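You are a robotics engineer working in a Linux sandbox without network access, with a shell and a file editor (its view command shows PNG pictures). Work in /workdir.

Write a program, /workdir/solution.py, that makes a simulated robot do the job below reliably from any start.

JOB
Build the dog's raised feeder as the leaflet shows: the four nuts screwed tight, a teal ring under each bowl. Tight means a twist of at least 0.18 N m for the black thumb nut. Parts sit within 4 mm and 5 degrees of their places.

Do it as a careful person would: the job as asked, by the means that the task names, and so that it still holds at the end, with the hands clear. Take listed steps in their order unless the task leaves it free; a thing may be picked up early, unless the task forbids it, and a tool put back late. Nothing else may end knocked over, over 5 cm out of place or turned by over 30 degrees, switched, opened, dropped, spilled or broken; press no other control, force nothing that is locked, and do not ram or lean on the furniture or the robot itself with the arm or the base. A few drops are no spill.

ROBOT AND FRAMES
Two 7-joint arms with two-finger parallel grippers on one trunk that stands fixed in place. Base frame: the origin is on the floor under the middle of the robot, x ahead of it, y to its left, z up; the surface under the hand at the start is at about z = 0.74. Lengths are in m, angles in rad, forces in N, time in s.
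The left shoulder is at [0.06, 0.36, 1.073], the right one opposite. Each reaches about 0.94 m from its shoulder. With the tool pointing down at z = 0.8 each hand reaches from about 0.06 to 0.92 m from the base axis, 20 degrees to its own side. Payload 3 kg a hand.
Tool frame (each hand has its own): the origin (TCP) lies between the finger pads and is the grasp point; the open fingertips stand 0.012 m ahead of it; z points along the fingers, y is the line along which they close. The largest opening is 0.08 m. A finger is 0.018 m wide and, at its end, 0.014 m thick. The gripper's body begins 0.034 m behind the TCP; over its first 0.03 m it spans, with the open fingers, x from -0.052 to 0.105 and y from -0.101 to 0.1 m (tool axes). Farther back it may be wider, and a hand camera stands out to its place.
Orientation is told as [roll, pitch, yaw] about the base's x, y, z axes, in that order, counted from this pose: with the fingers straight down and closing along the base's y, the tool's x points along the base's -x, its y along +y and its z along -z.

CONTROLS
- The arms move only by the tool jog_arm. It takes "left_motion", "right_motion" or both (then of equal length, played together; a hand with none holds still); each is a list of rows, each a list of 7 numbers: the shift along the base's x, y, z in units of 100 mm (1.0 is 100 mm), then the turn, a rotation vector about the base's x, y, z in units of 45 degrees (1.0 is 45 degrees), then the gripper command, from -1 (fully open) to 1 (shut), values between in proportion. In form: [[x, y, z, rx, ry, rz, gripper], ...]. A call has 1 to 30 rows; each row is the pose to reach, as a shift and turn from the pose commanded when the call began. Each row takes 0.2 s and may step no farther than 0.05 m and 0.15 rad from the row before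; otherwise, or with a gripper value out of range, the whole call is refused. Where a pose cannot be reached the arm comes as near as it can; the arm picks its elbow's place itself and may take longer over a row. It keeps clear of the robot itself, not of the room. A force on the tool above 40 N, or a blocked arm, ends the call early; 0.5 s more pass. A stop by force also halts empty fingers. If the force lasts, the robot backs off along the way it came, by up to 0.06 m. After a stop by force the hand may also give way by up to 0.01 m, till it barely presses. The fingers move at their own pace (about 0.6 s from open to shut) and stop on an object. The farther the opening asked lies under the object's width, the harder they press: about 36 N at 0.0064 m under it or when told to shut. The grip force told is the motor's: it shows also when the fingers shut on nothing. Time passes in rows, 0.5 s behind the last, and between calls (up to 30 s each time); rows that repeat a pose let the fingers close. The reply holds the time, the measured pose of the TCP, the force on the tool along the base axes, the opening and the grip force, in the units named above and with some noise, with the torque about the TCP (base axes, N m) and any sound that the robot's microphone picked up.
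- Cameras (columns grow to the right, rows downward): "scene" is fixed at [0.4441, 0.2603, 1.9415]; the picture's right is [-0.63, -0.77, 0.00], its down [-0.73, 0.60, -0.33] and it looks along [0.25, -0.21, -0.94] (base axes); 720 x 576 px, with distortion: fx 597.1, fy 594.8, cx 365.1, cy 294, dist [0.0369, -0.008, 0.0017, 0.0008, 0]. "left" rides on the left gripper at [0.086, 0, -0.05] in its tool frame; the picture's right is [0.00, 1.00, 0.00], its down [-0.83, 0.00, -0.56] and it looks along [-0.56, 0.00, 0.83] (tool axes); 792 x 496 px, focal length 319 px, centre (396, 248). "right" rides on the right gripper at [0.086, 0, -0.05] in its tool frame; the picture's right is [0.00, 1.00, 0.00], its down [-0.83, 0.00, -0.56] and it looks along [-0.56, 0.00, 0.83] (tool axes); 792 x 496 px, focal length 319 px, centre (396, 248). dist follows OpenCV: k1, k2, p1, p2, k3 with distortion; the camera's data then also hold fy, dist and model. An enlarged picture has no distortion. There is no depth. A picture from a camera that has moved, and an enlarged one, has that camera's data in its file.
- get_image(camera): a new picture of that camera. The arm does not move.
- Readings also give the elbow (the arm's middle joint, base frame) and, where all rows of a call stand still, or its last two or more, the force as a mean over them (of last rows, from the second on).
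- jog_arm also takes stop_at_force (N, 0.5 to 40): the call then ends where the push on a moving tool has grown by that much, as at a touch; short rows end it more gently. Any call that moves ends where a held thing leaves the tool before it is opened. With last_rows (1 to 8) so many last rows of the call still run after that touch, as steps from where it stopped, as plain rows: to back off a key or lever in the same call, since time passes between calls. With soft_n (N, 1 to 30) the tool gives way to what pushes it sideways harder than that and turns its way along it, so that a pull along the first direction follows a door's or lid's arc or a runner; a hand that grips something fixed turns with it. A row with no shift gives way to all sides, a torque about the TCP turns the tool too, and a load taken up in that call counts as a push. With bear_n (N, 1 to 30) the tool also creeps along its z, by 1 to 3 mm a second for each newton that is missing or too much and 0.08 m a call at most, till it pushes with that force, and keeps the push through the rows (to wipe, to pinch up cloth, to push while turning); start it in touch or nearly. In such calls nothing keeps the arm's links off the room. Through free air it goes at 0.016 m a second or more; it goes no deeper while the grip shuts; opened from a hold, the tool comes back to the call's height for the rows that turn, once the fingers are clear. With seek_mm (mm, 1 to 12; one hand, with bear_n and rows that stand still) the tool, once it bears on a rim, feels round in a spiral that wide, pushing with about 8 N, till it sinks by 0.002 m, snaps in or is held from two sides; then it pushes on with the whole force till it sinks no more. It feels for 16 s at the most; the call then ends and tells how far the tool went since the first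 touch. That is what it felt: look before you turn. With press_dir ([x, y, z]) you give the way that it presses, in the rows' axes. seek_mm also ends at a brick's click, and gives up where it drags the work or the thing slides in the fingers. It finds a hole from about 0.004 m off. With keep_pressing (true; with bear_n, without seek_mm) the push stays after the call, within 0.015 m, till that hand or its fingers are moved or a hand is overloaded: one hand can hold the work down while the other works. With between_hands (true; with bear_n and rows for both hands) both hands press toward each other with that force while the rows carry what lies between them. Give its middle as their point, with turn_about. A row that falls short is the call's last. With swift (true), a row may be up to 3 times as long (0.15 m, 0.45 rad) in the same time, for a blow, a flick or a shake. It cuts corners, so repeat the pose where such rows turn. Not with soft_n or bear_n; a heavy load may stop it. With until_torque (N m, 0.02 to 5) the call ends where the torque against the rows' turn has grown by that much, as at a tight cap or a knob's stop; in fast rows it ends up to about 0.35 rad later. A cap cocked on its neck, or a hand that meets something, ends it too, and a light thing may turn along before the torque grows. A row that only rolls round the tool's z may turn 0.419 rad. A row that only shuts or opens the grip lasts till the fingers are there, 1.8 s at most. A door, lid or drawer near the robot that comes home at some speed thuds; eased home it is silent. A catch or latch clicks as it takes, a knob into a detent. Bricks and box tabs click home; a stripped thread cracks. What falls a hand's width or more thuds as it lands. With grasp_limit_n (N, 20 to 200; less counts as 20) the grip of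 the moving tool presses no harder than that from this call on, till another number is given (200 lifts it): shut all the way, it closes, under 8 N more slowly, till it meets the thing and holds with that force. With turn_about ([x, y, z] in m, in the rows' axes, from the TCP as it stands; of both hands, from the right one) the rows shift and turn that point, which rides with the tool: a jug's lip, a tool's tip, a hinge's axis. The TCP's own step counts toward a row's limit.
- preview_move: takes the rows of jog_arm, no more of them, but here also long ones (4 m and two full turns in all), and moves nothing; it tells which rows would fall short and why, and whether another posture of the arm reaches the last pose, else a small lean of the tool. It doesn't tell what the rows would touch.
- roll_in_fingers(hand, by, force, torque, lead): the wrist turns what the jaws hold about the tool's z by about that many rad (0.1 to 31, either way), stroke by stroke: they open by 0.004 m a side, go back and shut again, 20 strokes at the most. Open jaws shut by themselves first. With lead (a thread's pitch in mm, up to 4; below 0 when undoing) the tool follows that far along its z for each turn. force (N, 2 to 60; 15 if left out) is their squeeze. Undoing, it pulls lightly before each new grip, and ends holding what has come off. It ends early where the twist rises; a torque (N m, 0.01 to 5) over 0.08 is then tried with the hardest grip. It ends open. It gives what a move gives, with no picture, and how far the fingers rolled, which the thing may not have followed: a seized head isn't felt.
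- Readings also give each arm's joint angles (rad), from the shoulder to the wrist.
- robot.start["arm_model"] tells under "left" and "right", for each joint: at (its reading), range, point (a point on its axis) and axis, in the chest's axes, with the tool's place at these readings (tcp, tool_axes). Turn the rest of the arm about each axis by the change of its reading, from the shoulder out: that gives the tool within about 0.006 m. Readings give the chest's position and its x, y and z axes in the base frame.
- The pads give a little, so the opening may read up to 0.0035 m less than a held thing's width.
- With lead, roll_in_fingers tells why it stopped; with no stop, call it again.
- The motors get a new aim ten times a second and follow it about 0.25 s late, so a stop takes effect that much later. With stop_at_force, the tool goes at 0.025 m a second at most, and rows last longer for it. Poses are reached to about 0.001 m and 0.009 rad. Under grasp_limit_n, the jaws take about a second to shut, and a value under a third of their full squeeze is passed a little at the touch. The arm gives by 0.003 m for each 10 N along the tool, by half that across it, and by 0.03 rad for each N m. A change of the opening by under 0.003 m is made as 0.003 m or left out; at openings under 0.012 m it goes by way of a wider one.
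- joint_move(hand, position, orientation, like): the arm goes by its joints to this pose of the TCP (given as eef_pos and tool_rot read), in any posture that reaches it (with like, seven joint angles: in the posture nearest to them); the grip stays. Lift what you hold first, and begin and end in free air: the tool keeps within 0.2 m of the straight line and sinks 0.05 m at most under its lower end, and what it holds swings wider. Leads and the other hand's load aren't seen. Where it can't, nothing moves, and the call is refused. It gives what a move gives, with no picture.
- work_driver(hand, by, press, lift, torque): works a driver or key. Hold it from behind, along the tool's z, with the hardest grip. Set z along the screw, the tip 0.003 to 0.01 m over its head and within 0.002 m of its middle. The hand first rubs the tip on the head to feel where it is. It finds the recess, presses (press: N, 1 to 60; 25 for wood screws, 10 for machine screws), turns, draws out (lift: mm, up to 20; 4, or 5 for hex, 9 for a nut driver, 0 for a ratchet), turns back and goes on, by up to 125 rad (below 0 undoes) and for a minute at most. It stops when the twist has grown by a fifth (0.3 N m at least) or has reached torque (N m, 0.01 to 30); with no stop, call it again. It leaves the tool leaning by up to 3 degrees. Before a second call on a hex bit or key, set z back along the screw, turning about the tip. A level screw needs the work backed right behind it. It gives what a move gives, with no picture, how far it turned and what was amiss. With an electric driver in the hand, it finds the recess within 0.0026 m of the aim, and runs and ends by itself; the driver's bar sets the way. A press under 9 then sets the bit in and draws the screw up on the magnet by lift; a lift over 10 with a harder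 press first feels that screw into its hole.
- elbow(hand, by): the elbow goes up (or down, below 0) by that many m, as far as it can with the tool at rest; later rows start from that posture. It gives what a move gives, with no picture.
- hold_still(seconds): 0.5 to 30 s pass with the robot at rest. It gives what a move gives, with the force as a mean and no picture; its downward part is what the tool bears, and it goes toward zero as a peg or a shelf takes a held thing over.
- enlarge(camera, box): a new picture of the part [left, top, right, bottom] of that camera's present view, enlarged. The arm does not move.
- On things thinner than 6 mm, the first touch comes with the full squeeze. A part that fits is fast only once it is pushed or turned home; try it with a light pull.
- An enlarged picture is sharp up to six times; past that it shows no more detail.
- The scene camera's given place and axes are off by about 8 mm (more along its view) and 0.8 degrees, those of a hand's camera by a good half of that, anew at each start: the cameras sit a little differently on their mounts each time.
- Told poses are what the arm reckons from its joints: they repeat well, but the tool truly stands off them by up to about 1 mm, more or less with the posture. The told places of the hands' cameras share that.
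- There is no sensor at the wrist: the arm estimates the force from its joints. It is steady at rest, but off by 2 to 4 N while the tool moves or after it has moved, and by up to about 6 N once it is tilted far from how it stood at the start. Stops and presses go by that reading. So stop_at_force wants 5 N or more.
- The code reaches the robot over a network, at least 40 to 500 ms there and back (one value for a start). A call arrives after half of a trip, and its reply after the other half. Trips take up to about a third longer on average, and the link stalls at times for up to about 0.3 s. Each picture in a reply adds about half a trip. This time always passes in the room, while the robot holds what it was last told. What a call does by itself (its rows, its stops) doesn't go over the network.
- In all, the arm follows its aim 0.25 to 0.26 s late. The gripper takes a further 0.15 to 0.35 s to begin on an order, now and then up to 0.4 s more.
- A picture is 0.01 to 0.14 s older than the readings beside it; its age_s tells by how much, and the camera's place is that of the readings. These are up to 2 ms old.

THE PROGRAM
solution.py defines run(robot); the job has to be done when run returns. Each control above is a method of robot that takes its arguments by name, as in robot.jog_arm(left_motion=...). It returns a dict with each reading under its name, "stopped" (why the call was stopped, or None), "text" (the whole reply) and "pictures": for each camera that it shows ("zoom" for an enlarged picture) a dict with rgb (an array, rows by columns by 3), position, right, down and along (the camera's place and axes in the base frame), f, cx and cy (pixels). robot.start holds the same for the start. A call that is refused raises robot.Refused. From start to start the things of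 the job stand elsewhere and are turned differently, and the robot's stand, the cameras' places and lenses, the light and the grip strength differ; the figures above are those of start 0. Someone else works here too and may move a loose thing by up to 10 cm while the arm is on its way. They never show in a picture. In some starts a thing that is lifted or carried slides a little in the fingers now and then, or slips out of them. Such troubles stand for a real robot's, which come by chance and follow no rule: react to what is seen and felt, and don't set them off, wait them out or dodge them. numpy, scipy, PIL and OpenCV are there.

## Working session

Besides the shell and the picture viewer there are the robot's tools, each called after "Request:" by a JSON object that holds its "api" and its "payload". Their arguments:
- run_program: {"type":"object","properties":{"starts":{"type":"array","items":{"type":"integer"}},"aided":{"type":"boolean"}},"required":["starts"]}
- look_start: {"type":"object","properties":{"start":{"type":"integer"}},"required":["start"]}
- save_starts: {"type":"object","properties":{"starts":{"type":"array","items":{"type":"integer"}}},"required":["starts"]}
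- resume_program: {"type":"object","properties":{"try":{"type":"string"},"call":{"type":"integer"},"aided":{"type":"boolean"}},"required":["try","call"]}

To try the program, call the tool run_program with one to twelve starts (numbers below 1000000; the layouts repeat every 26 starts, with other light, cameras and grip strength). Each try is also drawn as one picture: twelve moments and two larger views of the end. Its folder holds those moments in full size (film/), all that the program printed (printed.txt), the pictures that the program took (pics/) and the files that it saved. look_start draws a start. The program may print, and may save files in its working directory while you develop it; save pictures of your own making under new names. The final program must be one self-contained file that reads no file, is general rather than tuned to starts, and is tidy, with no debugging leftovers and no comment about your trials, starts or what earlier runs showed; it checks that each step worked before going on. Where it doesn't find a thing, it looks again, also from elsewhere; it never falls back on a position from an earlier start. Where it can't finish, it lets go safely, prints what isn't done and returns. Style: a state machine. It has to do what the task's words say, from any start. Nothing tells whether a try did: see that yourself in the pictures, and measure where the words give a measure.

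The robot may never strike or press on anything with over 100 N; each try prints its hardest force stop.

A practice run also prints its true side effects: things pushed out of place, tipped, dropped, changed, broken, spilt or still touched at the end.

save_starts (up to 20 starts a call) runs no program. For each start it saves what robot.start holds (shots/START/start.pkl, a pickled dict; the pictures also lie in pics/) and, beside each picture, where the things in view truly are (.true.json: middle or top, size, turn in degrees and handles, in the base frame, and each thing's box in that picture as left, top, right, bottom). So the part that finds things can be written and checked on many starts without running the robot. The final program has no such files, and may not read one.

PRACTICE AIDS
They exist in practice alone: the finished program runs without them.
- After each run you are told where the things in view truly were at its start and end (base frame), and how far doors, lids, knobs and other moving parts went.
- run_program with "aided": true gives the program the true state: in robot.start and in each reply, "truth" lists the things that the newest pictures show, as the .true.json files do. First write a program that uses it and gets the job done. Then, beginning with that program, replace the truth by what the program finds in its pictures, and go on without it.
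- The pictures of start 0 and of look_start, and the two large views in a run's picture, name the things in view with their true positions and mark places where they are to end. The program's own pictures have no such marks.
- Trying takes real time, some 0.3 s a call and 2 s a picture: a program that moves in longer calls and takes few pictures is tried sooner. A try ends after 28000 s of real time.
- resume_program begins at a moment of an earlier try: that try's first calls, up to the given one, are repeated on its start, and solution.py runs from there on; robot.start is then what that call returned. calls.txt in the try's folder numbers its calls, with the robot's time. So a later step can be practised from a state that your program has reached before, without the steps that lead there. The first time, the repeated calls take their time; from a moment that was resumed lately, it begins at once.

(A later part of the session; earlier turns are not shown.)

```bash
cd /workdir/dev; wc -l src/*.py; cat build.sh; cat src/a_geo.py src/b_vision.py
```

```text
   77 src/a_geo.py
  270 src/b_vision.py
  303 src/c_parts.py
  343 src/d_plan.py
   89 src/d_scan.py
  133 src/e_rig.py
  358 src/f_job.py
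 1573 total
#!/bin/bash
# build.sh final | dev | skip
cd /workdir
cat dev/src/*.py > solution.py
case $1 in
 dev) sed 's/^SKIP_SCREW = True/SKIP_SCREW = False/' dev/z_dev.py >> solution.py;;
 skip) cat dev/z_dev.py >> solution.py;;
esac
python -m pyflakes solution.py 2>/dev/null; python -c "import ast;ast.parse(open('/workdir/solution.py').read())"; wc -l solution.py
"""Builds the dog's raised feeder: legs, top, nuts, rings and bowls."""
import copy
import functools
import itertools
import re
from dataclasses import dataclass, field, replace
from enum import Enum, auto

import cv2
import numpy as np
from numpy.linalg import inv, norm
from scipy.spatial.transform import Rotation

MM = 0.001
DEG = np.pi / 180
X, Y, Z = np.eye(3)
HANDS = ("left", "right")


# ---------------------------------------------------------------- poses (4 x 4)

def frame(place=(0, 0, 0), axes=np.eye(3)):
    """A pose, or a stack of poses if the arguments are stacks."""
    place, axes = np.asarray(place, float), np.asarray(axes, float)
    pose = np.zeros(np.broadcast_shapes(place.shape[:-1], axes.shape[:-2]) + (4, 4))
    pose[..., :3, :3], pose[..., :3, 3], pose[..., 3, 3] = axes, place, 1
    return pose


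def turn(axis, angle=1.0):
    return frame(axes=Rotation.from_rotvec(np.multiply.outer(angle, axis)).as_matrix())


def carry(pose, points):
    """Points of a pose's own frame, in the frame that the pose is given in."""
    return points @ pose[..., :3, :3].swapaxes(-1, -2) + pose[..., None, :3, 3]


def at(pose):
    return pose[..., :3, 3]


def shifted(pose, by):
    return frame(by) @ pose


def turn_between(a, b):
    return Rotation.from_matrix(b[:3, :3] @ a[:3, :3].T).as_rotvec()


def heading(pose):
    return np.arctan2(pose[..., 1, 0], pose[..., 0, 0])


def lean(pose):
    """Angle between a pose's z and the vertical."""
    return np.arccos(np.clip(pose[..., 2, 2], -1, 1))


def wrapped(angle):
    return (angle + np.pi) % (2 * np.pi) - np.pi


def flat(poses):
    return np.reshape(poses, (-1, 4, 4))


def unit(vectors):
    return vectors / (norm(vectors, axis=-1, keepdims=True) + 1e-12)


def grid(*axes):
    return np.stack(np.meshgrid(*axes, indexing="ij"), -1).reshape(-1, len(axes))


def span(low, high, step):
    return np.linspace(low, high, int(round((high - low) / step)) + 1)


# ---------------------------------------------------------------- shapes

class Shape:
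    """The edges of a rigid thing. Each edge point knows the two faces that meet there."""

    def __init__(self, colour=None, marks=((0, 0, 0),), spacing=2 * MM, doubt=0.25 * MM):
        self.colour, self.marks, self.spacing, self.doubt = colour, np.array(marks, float), spacing, doubt
        self.edges = np.zeros((0, 4, 3))
        self.barrels, self.lids = [], []

    def add(self, points, tangents, face, other_face):
        rows = np.stack(np.broadcast_arrays(points, tangents, face, other_face), 1)
        self.edges = np.concatenate([self.edges, rows])
        return self

    def line(self, a, b, face, other_face):
        count = int(norm(b - a) / self.spacing) + 1
        steps = (np.arange(count)[:, None] + 0.5) / count
        return self.add(a + (b - a) * steps, unit(b - a), face, other_face)

    def rim(self, radius, z, side, up, middle=(0, 0)):
        """A circular edge; side is 1 round a barrel, -1 round an opening, 0 round a dark hole."""
        count = max(int(2 * np.pi * radius / self.spacing), 16)
        angles = np.linspace(0, 2 * np.pi, count, endpoint=False)[:, None]
        out = np.cos(angles) * X + np.sin(angles) * Y
        return self.add([*middle, z] + radius * out, np.cross(Z, out), side * out if side else up * Z, up * Z)

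    def barrel(self, radius, low, high, middle=(0, 0)):
        """The two side outlines of a cylinder, which move with the eye."""
        count = int((high - low) / self.spacing) + 1
        self.barrels += [(*middle, z, radius) for z in np.linspace(low, high, count + 2)[1:-1]]
        return self

    def lid(self, inner, outer, z, middle=(0, 0)):
        """A flat ring that hides the edges behind it."""
        self.lids.append((np.array([*middle, z]), inner, outer))
        return self

    def slab(self, half, low, high, corner=10 * MM):
        for out, along in ((X, Y), (-X, Y), (Y, X), (-Y, X)):
            middle, reach = out * [*half, 0], along * (along[:2] @ half - corner)
            for z, up in ((low, -Z), (high, Z)):
                self.line(middle - reach + z * Z, middle + reach + z * Z, out, up)
        return self

    def around(self, point, radius):
        """The piece of the shape that lies within a level distance of a point."""
        piece = copy.copy(self)
        piece.edges = self.edges[norm((self.edges[:, 0] - point)[:, :2], axis=1) < radius]
        return piece

    def outline(self, eyes, stride=1):
        """For each eye: points, tangents, outward directions (zero on creases), visibility."""
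        points, tangents, *faces = self.edges[::stride].transpose(1, 0, 2)
        sight = eyes[:, None] - points
        first, second = ((sight * face).sum(-1) > 0 for face in faces)
        columns = [np.broadcast_to(points, sight.shape), np.broadcast_to(tangents, sight.shape),
                   (first ^ second)[..., None] * (faces[0] + faces[1]), first | second]
        for side in (-1, 1) if self.barrels else ():
            barrels = np.array(self.barrels[::stride])
            level = (eyes[:, None] - barrels[:, :3]) * [1, 1, 0]
            cos = barrels[:, 3:] / np.maximum(norm(level, axis=-1, keepdims=True), barrels[:, 3:])
            out = cos * unit(level) + side * np.sqrt(1 - cos ** 2) * np.cross(Z, unit(level))
            more = barrels[:, :3] + barrels[:, 3:] * out, 0 * out + Z, out, cos[..., 0] < 1
            columns = [np.concatenate(pair, 1) for pair in zip(columns, more)]
        points, seen = columns[0], columns[3]
        sight = eyes[:, None] - points
        for middle, inner, outer in self.lids:
            share = (middle[2] - points[..., 2]) / (sight[..., 2] + 1e-9)
            radius = norm(points + share[..., None] * sight - middle, axis=-1)
            seen &= ~((share > 1e-4) & (share < 1) & (radius > inner) & (radius < outer))
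        return columns


# One finger, from the middle of its pad: the edges that its camera sees, and the room it takes.
FINGER_EDGES = MM * np.array([
    [(8.82, 1.0, 10.03), (8.91, 13.0, 10.21)], [(8.71, 9.48, 9.7), (8.68, 9.46, -5.2)],
    [(8.91, 14.17, 8.4), (8.77, 14.39, -5.4)], [(8.8, 8.01, -5.54), (-8.8, 8.02, -5.59)],
    [(8.57, 8.12, -5.45), (10.01, 18.49, -22.99)], [(9.02, 15.49, -5.17), (9.75, 24.06, -19.43)],
    [(-8.69, 7.73, -5.67), (-10.55, 15.98, -18.76)], [(-8.75, 0.0, -5.04), (-8.91, 8.0, -5.18)]])
FINGER_BLOCKS = MM * np.array([
    [(x, y, z) for x in (-10, 10) for y, z in corners] for corners in (
        ((-1, 11), (15, 11), (-1, -6), (16, -6)),
        ((7, -5), (16, -5), (16, -22), (27, -22)),
        ((12, -19), (28, -19), (12, -40), (30, -40)))])


def both_fingers(points, width):
    return [(points + width / 2 * Y) * [1, side, 1] for side in (-1, 1)]


def finger_shape(width):
    shape = Shape(spacing=0.8 * MM, doubt=0)
    for a, b in np.concatenate(both_fingers(FINGER_EDGES, width)):
        shape.line(a, b, X, X)
    return shape


# ---------------------------------------------------------------- pictures

MOUNT = frame((0.086, 0, -0.05), np.c_[Y, -X, Z]) @ turn(X, -np.arctan2(0.5632, 0.8263))

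# The tests that a material passes: weights of red, blue, brightness, colourfulness and 1.
COLOURS = {"white": [(0, 0, 1, -1.5, 0.3)], "black": [(0, 0, 0, -3, 0.45), (0, 0, -1.2, 0, 0.15)],
           "bamboo": [(-2, -2, 0, 0, -0.24)], "teal": [(-1, 0, 0, 0, -0.3)], "grey": [(0, 0, 0, -2.5, 0.35)]}


class View:
    """A hand camera's picture, with the camera's true pose and a map of what is hidden."""

    def __init__(self, picture, mount=MOUNT, cast=(0, 0)):
        axes = np.c_[picture["right"], picture["down"], picture["along"]]
        self.tool = frame(picture["position"], Rotation.from_matrix(axes).as_matrix()) @ inv(MOUNT)
        self.eye = self.tool @ mount
        self.focal, self.centre = picture["f"], np.array([picture["cx"], picture["cy"]]) - 0.5
        self.rgb = cv2.GaussianBlur(picture["rgb"].astype(np.float32), (0, 0), 0.7) + 10
        self.log = np.log(self.rgb)
        self.size, self.cast, self.maps = np.array(self.rgb.shape[1::-1]), cast, {}
        self.floor = np.zeros(self.log.shape[:2], np.float32)

    def copy(self):
        return copy.copy(self)

    def project(self, points):
        local = (points - at(self.eye)) @ self.eye[:3, :3]
        return self.focal * local[..., :2] / np.maximum(local[..., 2:], MM) + self.centre

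    def hide(self, points, height=np.inf, windows=()):
        """Marks the hull of these points, but for its windows, as hiding all below the height."""
        if ((points - at(self.eye)) @ self.eye[:3, 2]).min() > MM:
            mask = 0 * self.floor
            for loop, value in [(points, min(height, 9))] + [(window, 0) for window in windows]:
                hull = cv2.convexHull(np.clip(self.project(loop), -30000, 30000).astype(np.int32))
                cv2.fillConvexPoly(mask, hull, value)
            self.floor = np.maximum(self.floor, mask)

    def shows(self, points):
        return sample(self.floor, self.project(points), 9) < points[..., 2]

    def tint(self):
        return self.log[..., [0, 2]] - self.log[..., 1:2] - np.float32(self.cast)

    def likeness(self, colour, pixels):
        if colour not in self.maps:
            tint, light = cv2.GaussianBlur(self.tint(), (0, 0), 0.7), self.log.mean(2)
            cues = np.dstack([tint, light - light.mean(), norm(tint, axis=2), 0 * light + 1])
            self.maps[colour] = cues @ np.float32(COLOURS[colour]).T
        return sample(self.maps[colour], pixels)

    def trace(self, shape, poses, stride=1):
        """The outline at each pose: points, pixels, outward normals, which are silhouette, seen."""
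        eyes = carry(inv(poses), at(self.eye)[None])[:, 0]
        points, tangents, outward, seen = shape.outline(eyes, stride)
        place = carry(poses, points)
        pixels = self.project(place)
        along, out = (self.project(carry(poses, points + 0.1 * MM * way)) - pixels
                      for way in (tangents, outward))
        normals = unit(along[..., ::-1] * [1, -1])
        normals *= np.where((normals * out).sum(-1) < 0, -1, 1)[..., None]
        return place, pixels, normals, outward.any(-1), seen & self.shows(place)


def sample(image, pixels, outside=None):
    spots = np.clip(pixels, -9, 9999).reshape(-1, 2).astype(np.float32)
    padded = np.pad(spots, ((0, 1024 - len(spots) % 1024), (0, 0))).reshape(-1, 1024, 2)
    border = cv2.BORDER_REPLICATE if outside is None else cv2.BORDER_CONSTANT
    values = cv2.remap(image, padded, None, cv2.INTER_LINEAR, borderMode=border, borderValue=outside or 0)
    return values.reshape(-1, *image.shape[2:])[:len(spots)].reshape(pixels.shape[:-1] + image.shape[2:])


def contrast(view, colour, inside, outside, silhouette):
    """The change across an edge; it counts against a silhouette if it goes the wrong way."""
    change = norm(sample(view.log, inside) - sample(view.log, outside), axis=-1)
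    if colour is None:
        return change
    inner, outer = view.likeness(colour, inside), view.likeness(colour, outside)
    drop = np.minimum((inner - outer).max(-1), 2 * inner.min(-1) + 0.4)
    return np.where(silhouette, np.clip(drop, -0.1, 2 * change), change)


def match(shape, poses, views, gap, stride=1):
    """How well (up to 1) the pictures show the shape at each pose, give or take the gap.
    A picture counts the more, the larger it shows the thing."""
    total, count, points = np.zeros((3, len(poses)))
    for view in views:
        pixels, size = view.project(at(poses)), norm(shape.edges[:, 0], axis=1).max()
        scale = view.focal / norm(at(poses) - at(view.eye), axis=1)
        shown = np.flatnonzero((abs(pixels - view.size / 2) < view.size / 2 + 2 * size * scale[:, None]).all(1))
        for some in np.array_split(shown, len(shown) // 1000 + 1):
            place, pixels, normals, silhouette, seen = view.trace(shape, poses[some], stride)
            width = view.focal * gap / norm(place - at(view.eye), axis=-1, keepdims=True)
            step = normals * np.maximum(width, 2)
            change = contrast(view, shape.colour, pixels - step, pixels + step, silhouette)
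            weight = seen * np.where(silhouette | ~silhouette.any(1, keepdims=True), 1, 0.3)
            total[some] += scale[some] ** 2 * (weight * np.tanh(change / 0.3)).sum(1)
            count[some] += scale[some] ** 2 * weight.sum(1)
            points[some] += weight.sum(1)
    return total / (count + 1e-9) * np.minimum(points / (0.25 * len(shape.edges) / stride), 1)


def find_edges(view, shape, pose, reach):
    """For each outline point in view: the offset (px) of the nearest clear edge, and its weight."""
    traced = view.trace(shape, pose[None])
    place, pixels, normals, silhouette = (column[traced[-1]] for column in traced[:-1])
    scale = view.focal / ((place - at(view.eye)) @ view.eye[:3, 2])
    step = np.maximum(reach * scale, 2.5) / 10
    ticks = np.arange(-11, 12)
    line = pixels[:, None] + (normals * step[:, None])[:, None] * ticks[:, None]
    half = (normals * np.maximum(step, 0.7)[:, None])[:, None]
    aside = normals[:, None, ::-1] * [1, -1] * np.clip(0.4 * MM * scale, 0.7, 3)[:, None, None]
    pairs = [(line + k * aside - half, line + k * aside + half) for k in (-1, 0, 1)]
    strength = np.mean([contrast(view, shape.colour, *pair, silhouette[:, None]) for pair in pairs], 0)
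    slope = norm(sum(sample(view.rgb, a) - sample(view.rgb, b) for a, b in pairs), axis=-1)
    before, here, after = slope[:, :-2], slope[:, 1:-1], slope[:, 2:]
    merit = np.tanh(strength[:, 1:-1] / 0.15) * (here >= np.maximum(before, after))
    best = np.arange(len(place)), (merit * np.exp(-(ticks[1:-1] / 12) ** 2)).argmax(1)
    bend = np.minimum(before[best] - 2 * here[best] + after[best], -1e-6)
    offset = (best[1] - 10 + np.clip((before[best] - after[best]) / (2 * bend), -1, 1)) * step
    weight = np.clip(2.5 * merit[best] - 0.5, 0, 1)
    return place, normals, offset, weight, 10 * step, scale


def fit(shape, pose, views, freedom, reaches, pivot=None):
    """Moves the shape onto the edges in the pictures. Freedom says how far it may be expected to
    shift along and turn about the pivot's axes. Returns the pose and the share of its outline found."""
    pivot = frame(at(pose)) if pivot is None else pivot
    ways = np.kron(np.eye(2), pivot[:3, :3]) * freedom
    moved, found = np.zeros(6), 0.0
    for reach in reaches:
        rows = []
        for view in views:
            place, normals, offset, weight, width, scale = find_edges(view, shape, pose, reach)
            pushes = ways[:3].T[:, None] + np.cross(ways[3:].T[:, None], place - at(pivot))
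            slope = ((view.project(place + 1e-3 * pushes) - view.project(place)) * normals).sum(-1)
            worth = weight / max(4, len(place) / 12)
            rows.append(np.c_[1e3 * slope.T, offset, weight, worth, width, shape.doubt * scale])
        rows = np.concatenate(rows)
        if len(rows) < 12:
            return pose, 0.0
        slope, (offset, weight, worth, width, doubt) = rows[:, :6], rows[:, 6:].T
        change = np.zeros(6)
        for looseness in (0.6, 0.4, 0.3, 0.2, 0.2):
            trust = worth / ((looseness * width) ** 2 + doubt ** 2 + (offset - slope @ change) ** 2)
            change = np.linalg.solve(slope.T @ (slope * trust[:, None]) + np.eye(6),
                                     slope.T @ (trust * offset) - moved)
        moved += change
        found = np.mean(weight * (abs(offset - slope @ change) < 0.35 * width + doubt))
        twist = ways @ change
        step = frame(at(pivot) + twist[:3]) @ turn(twist[3:]) @ frame(-at(pivot))
        pose, pivot = step @ pose, step @ pivot
    return pose, found


def find_mount(views, width, mount=None):
    """Where a hand's camera truly sits, from how it sees its own fingers."""
    shape, tool = finger_shape(width), views[0].tool
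    for view in views:
        view.eye = tool @ MOUNT
    if mount is None:
        shifts = grid(span(-11, 11, 1), span(-11, 11, 1), span(-18, 18, 1.5)) * MM
        poses = tool @ frame(shifts @ MOUNT[:3, :3].T)
        pose = poses[match(shape, poses, views, 0.7 * MM, 4).argmax()]
    else:
        pose = tool @ MOUNT @ inv(mount)
    eye = tool @ MOUNT
    pose, found = fit(shape, pose, views, [8 * MM] * 3 + [0.5 * DEG] * 3,
                      MM * np.array([1.5, 1, 0.6, 0.4, 0.25, 0.25]))
    return inv(pose) @ eye, found
```

```bash
cd /workdir/dev; cat src/c_parts.py
```

```text
# ---------------------------------------------------------------- the parts

TABLE, BOARD = 0.740, 0.748
BASE_TOP, PLATE_TOP, ROD_TIP = 0.7606, 0.8406, 0.859
RODS = [(-0.07, 0.16), (0.07, 0.16), (-0.07, -0.16), (0.07, -0.16)]
HOLES = [(0, 0.078), (0, -0.078)]
HALF = np.array([0.09, 0.18])
ROD_TIPS = np.array([(*rod, ROD_TIP - BASE_TOP) for rod in RODS])
RISERS = np.array([(-0.126, 0.048, 0.014), (0.126, 0.048, 0.014)])


def tube(shape, outer, inner, low, high):
    for z, up in ((low, -1), (high, 1)):
        shape.rim(outer, z, 1, up).lid(inner, outer, z)
    return shape.barrel(outer, low, high)


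def leg_shape():
    shape = tube(Shape("white"), 14.05 * MM, 0, -34.3 * MM, 34.3 * MM)
    return shape.rim(4.5 * MM, 35 * MM, 0, 1).rim(4.5 * MM, -35 * MM, 0, -1)


def nut_shape():
    shape = Shape("black", spacing=1.5 * MM)
    shape.rim(13.3 * MM, 9.8 * MM, 1, 1).lid(0, 13.3 * MM, 9.8 * MM).barrel(14.1 * MM, -4.3 * MM, 9 * MM)
    shape.rim(14 * MM, -4.3 * MM, 1, -1).lid(0, 14 * MM, -4.3 * MM)
    shape.rim(8.9 * MM, -9.8 * MM, 1, -1).barrel(8.9 * MM, -9.8 * MM, -4.3 * MM)
    return shape.rim(4.1 * MM, 10 * MM, 0, 1).rim(4.1 * MM, -10 * MM, 0, -1)


def ring_shape():
    shape = Shape("teal", [0.063 * way for way in (X, Y, -X, -Y)], 6 * MM)
    tube(shape, 69.9 * MM, 59 * MM, 5.6 * MM, 7.1 * MM)
    shape.rim(61.7 * MM, -7.3 * MM, 1, -1).lid(59 * MM, 61.7 * MM, -7.3 * MM)
    return shape.rim(59 * MM, 7.1 * MM, -1, 1).rim(59 * MM, -7.3 * MM, -1, -1)


def bowl_shape():
    shape = Shape("grey", [0.062 * way + 0.024 * Z for way in (X, Y, -X, -Y)], 5 * MM)
    return shape.rim(67.2 * MM, 23.8 * MM, 0, 1).rim(56 * MM, 23.8 * MM, 0, 1)


def base_shape():
    marks = [(x, 0.8 * y, 0) for x, y in RODS] + [(*hole, 0) for hole in HOLES]
    return Shape("bamboo", marks, 5 * MM).slab(HALF, -16.7 * MM, 0)


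def plate_shape():
    shape = Shape("bamboo", [(0, 0, 0)] + [(x, 0.85 * y, 0) for x, y in RODS], 5 * MM)
    shape.slab(HALF - 0.2 * MM, -9.8 * MM, 0)
    for hole in HOLES:
        shape.rim(63.7 * MM, 0, -1, 1, hole).rim(63.7 * MM, -9.8 * MM, -1, -1, hole)
        shape.lid(63.7 * MM, 90 * MM, 0, hole)
    for rod in RODS:
        shape.rim(4.65 * MM, 0, 0, 1, rod)
    return shape


def rod_shape():
    """The end of a rod, from its tip."""
    shape = Shape(spacing=0.8 * MM).barrel(3.9 * MM, -12 * MM, -1.5 * MM).lid(0, 2.9 * MM, 0)
    return shape.rim(2.9 * MM, 0, 0, 1).rim(3.9 * MM, -1.2 * MM, 1, 1)


def board_shape(half, rows):
    marks = grid([-0.9, 0, 0.9], rows, [0]) * [*half, 0]
    return Shape("grey", marks, 8 * MM).slab(np.array(half), -8 * MM, 0, 5 * MM)


def drum(radius, low, high):
    angles = span(0, 330, 30) * DEG
    return np.array([(radius * np.cos(a), radius * np.sin(a), z) for a in angles for z in (low, high)])


def block(half, thickness):
    return grid([-half[0], half[0]], [-half[1], half[1]], [-thickness, 0])


def standing(height, yaws=(0,)):
    return frame(height * Z) @ turn(Z, np.array(yaws) * DEG)


def lying(yaws):
    return standing(13.5 * MM, yaws) @ turn(Y, 90 * DEG)


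def grips(place, tilts, slope=0.0, flips=(0,)):
    """Ways to hold a part, each with a cost: poses of the tool in the part's frame."""
    start = frame(place) @ turn(X, -slope)
    return [((tilt / 30) ** 2, start @ turn(Z, flip * DEG) @ turn(Y, tilt * DEG) @ DOWN)
            for tilt in sorted(tilts, key=abs) for flip in flips]


@dataclass(eq=False)
class Kind:
    name: str
    count: int
    shape: Shape
    body: np.ndarray      # corners of a hull round it
    stances: np.ndarray   # the poses in which it can rest on level ground at the origin
    step: float           # of the search grid
    sure: float           # the match that counts as found
    windows: list = ()    # drums that one can see through
    seats: list = ()      # where it belongs, in the base's frame
    twins: np.ndarray = None  # the turns that leave it looking the same
    grips: list = ()
    width: float = 0.0    # between the shut jaws
    opening: float = 0.0  # of the jaws to take it and to let it go
    drop: float = 0.0     # it is let go this far above its seat

    @property
    def radius(self):
        return self.body[:, 0].max()

    @property
    def slab(self):
        return len(self.body) == 8

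    @property
    def small(self):
        return bool(self.radius < 0.02)


DOWN = frame(axes=np.diag([-1, 1, -1]))
SPINS = turn(Z, span(0, 350, 10) * DEG)
PARTS_HALF, BOWLS_HALF = (0.185, 0.145), (0.155, 0.155)

PARTS_BOARD = Kind("parts board", 1, board_shape(PARTS_HALF, [-0.9, -0.6]), block(PARTS_HALF, 8 * MM),
                   standing(8 * MM, span(-15, 15, 3)), 10 * MM, 0.4)
BOWL_BOARD = Kind("bowl board", 1, board_shape(BOWLS_HALF, [-0.9, 0, 0.9]), block(BOWLS_HALF, 8 * MM),
                  standing(8 * MM, span(-45, 41, 4)), 10 * MM, 0.4)
BASE = Kind("base", 1, base_shape(), block(HALF, 17 * MM), standing(BASE_TOP - TABLE, span(-24, 24, 3)),
            7 * MM, 0.5)
PLATE = Kind("top", 1, plate_shape(), block(HALF, 10 * MM), standing(24 * MM, span(-87, 90, 3)), 7 * MM, 0.55,
             windows=[drum(63 * MM, -10 * MM, 0) + (*hole, 0) for hole in HOLES],
             seats=[(0, 0, 0.08)], twins=SPINS[::18], grips=grips(-4 * MM * Z, [0]),
             width=0.0277, opening=0.056, drop=1 * MM)
LEG = Kind("leg", 4, leg_shape(), drum(14 * MM, -35 * MM, 35 * MM),
           np.r_[standing(35 * MM), lying(span(0, 165, 15))], 4 * MM, 0.5,
           seats=[(*rod, 0.035) for rod in RODS], twins=np.r_[SPINS, turn(Y, np.pi) @ SPINS],
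           grips=grips(24 * MM * Z, span(-90, 90, 5)), width=0.0266, opening=0.042, drop=8 * MM)
NUT = Kind("nut", 4, nut_shape(), drum(14 * MM, -10 * MM, 10 * MM),
           np.r_[standing(10 * MM), standing(10 * MM) @ DOWN, lying(span(0, 330, 30))], 3 * MM, 0.5,
           seats=[(*rod, 0.0975) for rod in RODS], twins=SPINS,
           grips=grips(2.5 * MM * Z, span(-180, 175, 5)), width=0.0268, opening=0.042, drop=1 * MM)
RING = Kind("ring", 2, ring_shape(), drum(70 * MM, -7 * MM, 7 * MM), standing(8 * MM), 4 * MM, 0.5,
            windows=[drum(58 * MM, -7 * MM, 7 * MM)],
            seats=[(*hole, 0.0752) for hole in HOLES], twins=SPINS,
            grips=grips((0, 0.0645, 0.0125), span(-30, 30, 10), flips=(0, 180)),
            width=0.0098, opening=0.036, drop=7 * MM)
BOWL = Kind("bowl", 2, bowl_shape(), np.r_[drum(68 * MM, 22 * MM, 24 * MM), drum(46 * MM, -24 * MM, 0)],
            standing(24.5 * MM), 3 * MM, 0.55, seats=[(*hole, 0.0615) for hole in HOLES], twins=SPINS,
            grips=grips((0, 0.054, 0.0105), span(-20, 20, 10), 12.6 * DEG, (0, 180)),
            width=0.004, opening=0.042, drop=28 * MM)
FAINT = 0.25  # the match that counts for the top over the base, which has the same colour
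ORDER = (LEG, PLATE, NUT, RING, BOWL)
ROD = rod_shape()


def colour_at(kind, views, spots):
    """Above zero where the pictures have the thing's colour; NaN where none shows the spot."""
    total, seen = 0, 0
    for view in views:
        shown = view.shows(spots)
        total = total + shown * np.tanh(view.likeness(kind.shape.colour, view.project(spots)).min(-1))
        seen = seen + shown
    return np.where(seen > 0, total / np.maximum(seen, 1), np.nan)


def promising(kind, views, places, stance):
    """The places where the pictures have the thing's colour on its body and less of it around."""
    colour = functools.partial(colour_at, kind, views)
    marks, misses = carry(stance, kind.shape.marks), np.zeros(len(places))
    for mark in marks:
        value = colour(places + mark)
        misses += np.where(np.isnan(value), 0.4, value < 0)
        places, misses = (values[misses <= len(marks) / 3] for values in (places, misses))
    limit = 4000 if stance[2, 2] > 0.9 else 600
    if len(marks) == 1 and len(places) > limit:
        around = np.nan_to_num([colour(places + marks[0] + way) for way in drum(24 * MM, 0, 0)[::4]])
        places = places[np.argsort(around.mean(0) - colour(places + marks[0]))[:limit]]
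    return frame(places) @ stance


def evidence(kind, poses, views, gap, stride=1):
    """The match of the outline at each pose, and for a leg or nut also that of the dark hole."""
    outline = match(kind.shape, poses, views, gap, stride)
    if not kind.small:
        return outline
    total, count = np.zeros((2, len(poses)))
    for view, end in itertools.product(views, (kind.body[0, 2], kind.body[1, 2])):
        spots = carry(poses, np.r_[[end * Z], drum(7 * MM, end, end)[::4]])
        sight = at(view.eye) - spots[:, 0]
        facing = np.sign(end) * (unit(sight) * poses[:, :3, 2]).sum(1) > 0.5
        weight = facing * view.shows(spots).all(1) * (view.focal / norm(sight, axis=1)) ** 2
        light = sample(view.log, view.project(spots)).mean(-1)
        total += weight * np.tanh(np.maximum(light[:, 1:].min(1) - light[:, 0], 0) / 0.25)
        count += weight
    return np.where(count > 0, 0.65 * outline + 0.35 * total / (count + 1e-9), 0.85 * outline)


def settle(kind, pose, views, firm=False):
    """The fitted pose of a thing that rests near the given one, and how well it matches.
    Firm says that its height and lean are known well."""
    level = firm or kind.slab and kind is not PLATE
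    tilt = 0.3 * DEG if level else 3 * DEG
    freedom = [10 * MM, 10 * MM, (0.5 if firm else 2 if level else 6) * MM, tilt, tilt, 8 * DEG]
    reaches = [4, 3, 2, 1.2, 0.8] if kind.small else [9, 7, 5, 3, 2, 1, 1]
    pose, found = fit(kind.shape, pose, views, freedom, MM * np.array(reaches))
    return pose, evidence(kind, pose[None], views, 1.5 * MM)[0] * (0.7 + 0.3 * found)


def cover(views, kind, pose):
    """Tells the views what a thing hides."""
    corners = carry(pose, kind.body)
    for view, face in itertools.product(views, (0, 1) if kind.windows else (0,)):
        view.hide(corners, corners[:, 2].max() - 1.2 * MM, [carry(pose, window[face::2]) for window in kind.windows])


def search(kind, views, places, count, sure):
    """Up to a count of things that rest on the ground at these places: their poses and matches."""
    poses = np.concatenate([promising(kind, views, places, stance) for stance in kind.stances])
    if len(poses) > 1500:
        rough = evidence(kind, poses, views, kind.step, len(kind.shape.edges) // 30 | 1)
        poses = poses[np.argsort(-rough)[:1500]]
    scores, found = evidence(kind, poses, views, 0.7 * kind.step, 3), []
    for _ in range(count + 3):
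        if len(found) == count or not (scores > 0.2).any():
            break
        here, fits = norm(at(poses) - at(poses[scores.argmax()]), axis=1) < max(kind.radius, 40 * MM), []
        while len(fits) < 4 and (scores[here] > 0.6 * max([0.3] + [score for _, score in fits])).any():
            best = poses[(scores * here).argmax()]
            fits.append(settle(kind, best, views))
            scores[(norm(at(poses) - at(best), axis=1) < 2.5 * kind.step) & (poses[:, :3, 2] @ best[:3, 2] > 0.5)] = 0
        pose, score = max(fits, key=lambda item: item[1])
        scores[norm(at(poses) - at(pose), axis=1) < 1.7 * kind.radius] = 0
        if score > sure:
            found.append((pose, score))
            cover(views, kind, pose)
            near = (norm(at(poses) - at(pose), axis=1) < 0.12) & (scores > 0) & (len(found) < count)
            scores[near] = evidence(kind, poses[near], views, 0.7 * kind.step, 3)
    return found


def find_hold(kind, hold, views, margin):
    """Where a part truly sits in the fingers. It may have slid straight down; that it has moved
    otherwise between the pads is believed if this fits better by the margin."""
    tool, tilt = views[0].tool, (0.5 if kind.small else 2) * DEG
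    side, fits = (0.7 if kind.small else 3) * MM, []
    drops = span(0, 12, 1) * MM
    slides = grid(span(-9, 9, 3) * MM, [0], span(-6, 12, 3) * MM, span(-24, 24, 6) * DEG)
    for poses, sizes, freedom, pivot in (
            (shifted(tool @ hold, -drops[:, None] * Z), drops,
             [side, side, 2 * MM, tilt, tilt, tilt], frame(at(tool))),
            (tool @ frame(slides[:, :3]) @ turn(Y, slides[:, 3]) @ hold, norm(slides * [1, 1, 1, 0.05], axis=1),
             [3 * MM, MM, 3 * MM, tilt, 4 * DEG, tilt], tool)):
        best = poses[(match(kind.shape, poses, views, 1.5 * MM, 3) - 8 * sizes).argmax()]
        fits.append(fit(kind.shape, best, views, freedom, MM * np.array([3, 2, 1.2, 0.8, 0.5]), pivot))
    pose, found = fits[bool(fits[1][1] > fits[0][1] + margin)]
    return inv(tool) @ pose if found > 0.35 else hold


def find_rod(tip, view):
    """Where the tip of a rod is seen near a point: that point if the picture leaves it open, None
    if no rod is there. Its plain end face tells the tip from the turns of the thread."""
    poses = frame(tip + grid(*[span(-7, 7, 0.7)] * 2, [0]) * MM)
    faces = carry(poses, drum(2.1 * MM, 0, 0))
    shown, mottle = view.shows(faces).all(1), sample(view.log, view.project(faces)).mean(-1).std(1)
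    scores = shown * (match(ROD, poses, [view], 0.6 * MM) - 2 * mottle)
    pose, found = fit(ROD, poses[scores.argmax()], [view], [2 * MM, 2 * MM, 0.2 * MM, 0, 0, 0],
                      MM * np.array([1, 0.6, 0.4]))
    if scores.max() > 0.6 and found > 0.76 and unit(at(view.eye) - tip)[2] > 0.3:
        return at(pose)
    return None if scores.max() < 0.4 and shown.mean() > 0.7 else tip


def find_slab(slab, views, spot):
    """The level pose of the base or the top, most exact near a spot; None if it is not seen."""
    freedom = [5 * MM, 5 * MM, 0.5 * MM, 0.1 * DEG, 0.1 * DEG, 1.5 * DEG]
    if sum(view.trace(slab.kind.shape, slab.pose[None])[-1].sum() for view in views) < 30:
        return slab.pose
    pose, found = fit(slab.kind.shape, slab.pose, views, freedom, MM * np.array([7, 5, 3, 2]))
    piece = slab.kind.shape.around(carry(inv(pose), spot[None]), 0.11)
    pose, near = fit(piece, pose, views, freedom[:5] + [0.3 * DEG], MM * np.array([5, 3, 2, 1, 0.7]), frame(spot))
    return frame((*at(pose)[:2], at(slab.pose)[2])) @ turn(Z, heading(pose)) if max(found, near) > 0.36 else None


def find_seated(kind, seat, views):
    """Whether the pictures show a part in this seat, and not just cocked over it."""
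    shifts = MM * grid(*[span(-6, 6, 2)] * 2, [0, -3.5, -7] if kind is NUT else [0])
    poses, tilt = shifted(seat, shifts), DEG if kind.small else 4 * DEG
    if kind is RING:
        cocked = turn(SPINS[::3, :3, 0] * 5.8 * DEG)
        poses = np.r_[poses, flat(shifted(seat @ cocked, (shifts[::2] + 6 * MM * Z)[:, None]))]
    best = poses[match(kind.shape, poses, views, 1.5 * MM, 3).argmax()]
    freedom = [2 * MM, 2 * MM, MM if kind.small else 3 * MM, tilt, tilt, DEG]
    pose, _ = fit(kind.shape, best, views, freedom, MM * np.array([4, 3, 2, 1.2, 0.8]))
    off = at(pose) - at(seat)
    placed = norm(off[:2]) < 9 * MM and (kind.small or off[2] < 4 * MM and lean(pose) < 3.5 * DEG)
    coloured = kind is not BOWL or (colour_at(kind, views, carry(pose, kind.shape.marks)) < 0).sum() < 2
    return placed and coloured and match(kind.shape, pose[None], views, 1.5 * MM)[0] > (FAINT if kind is PLATE else 0.5)
```

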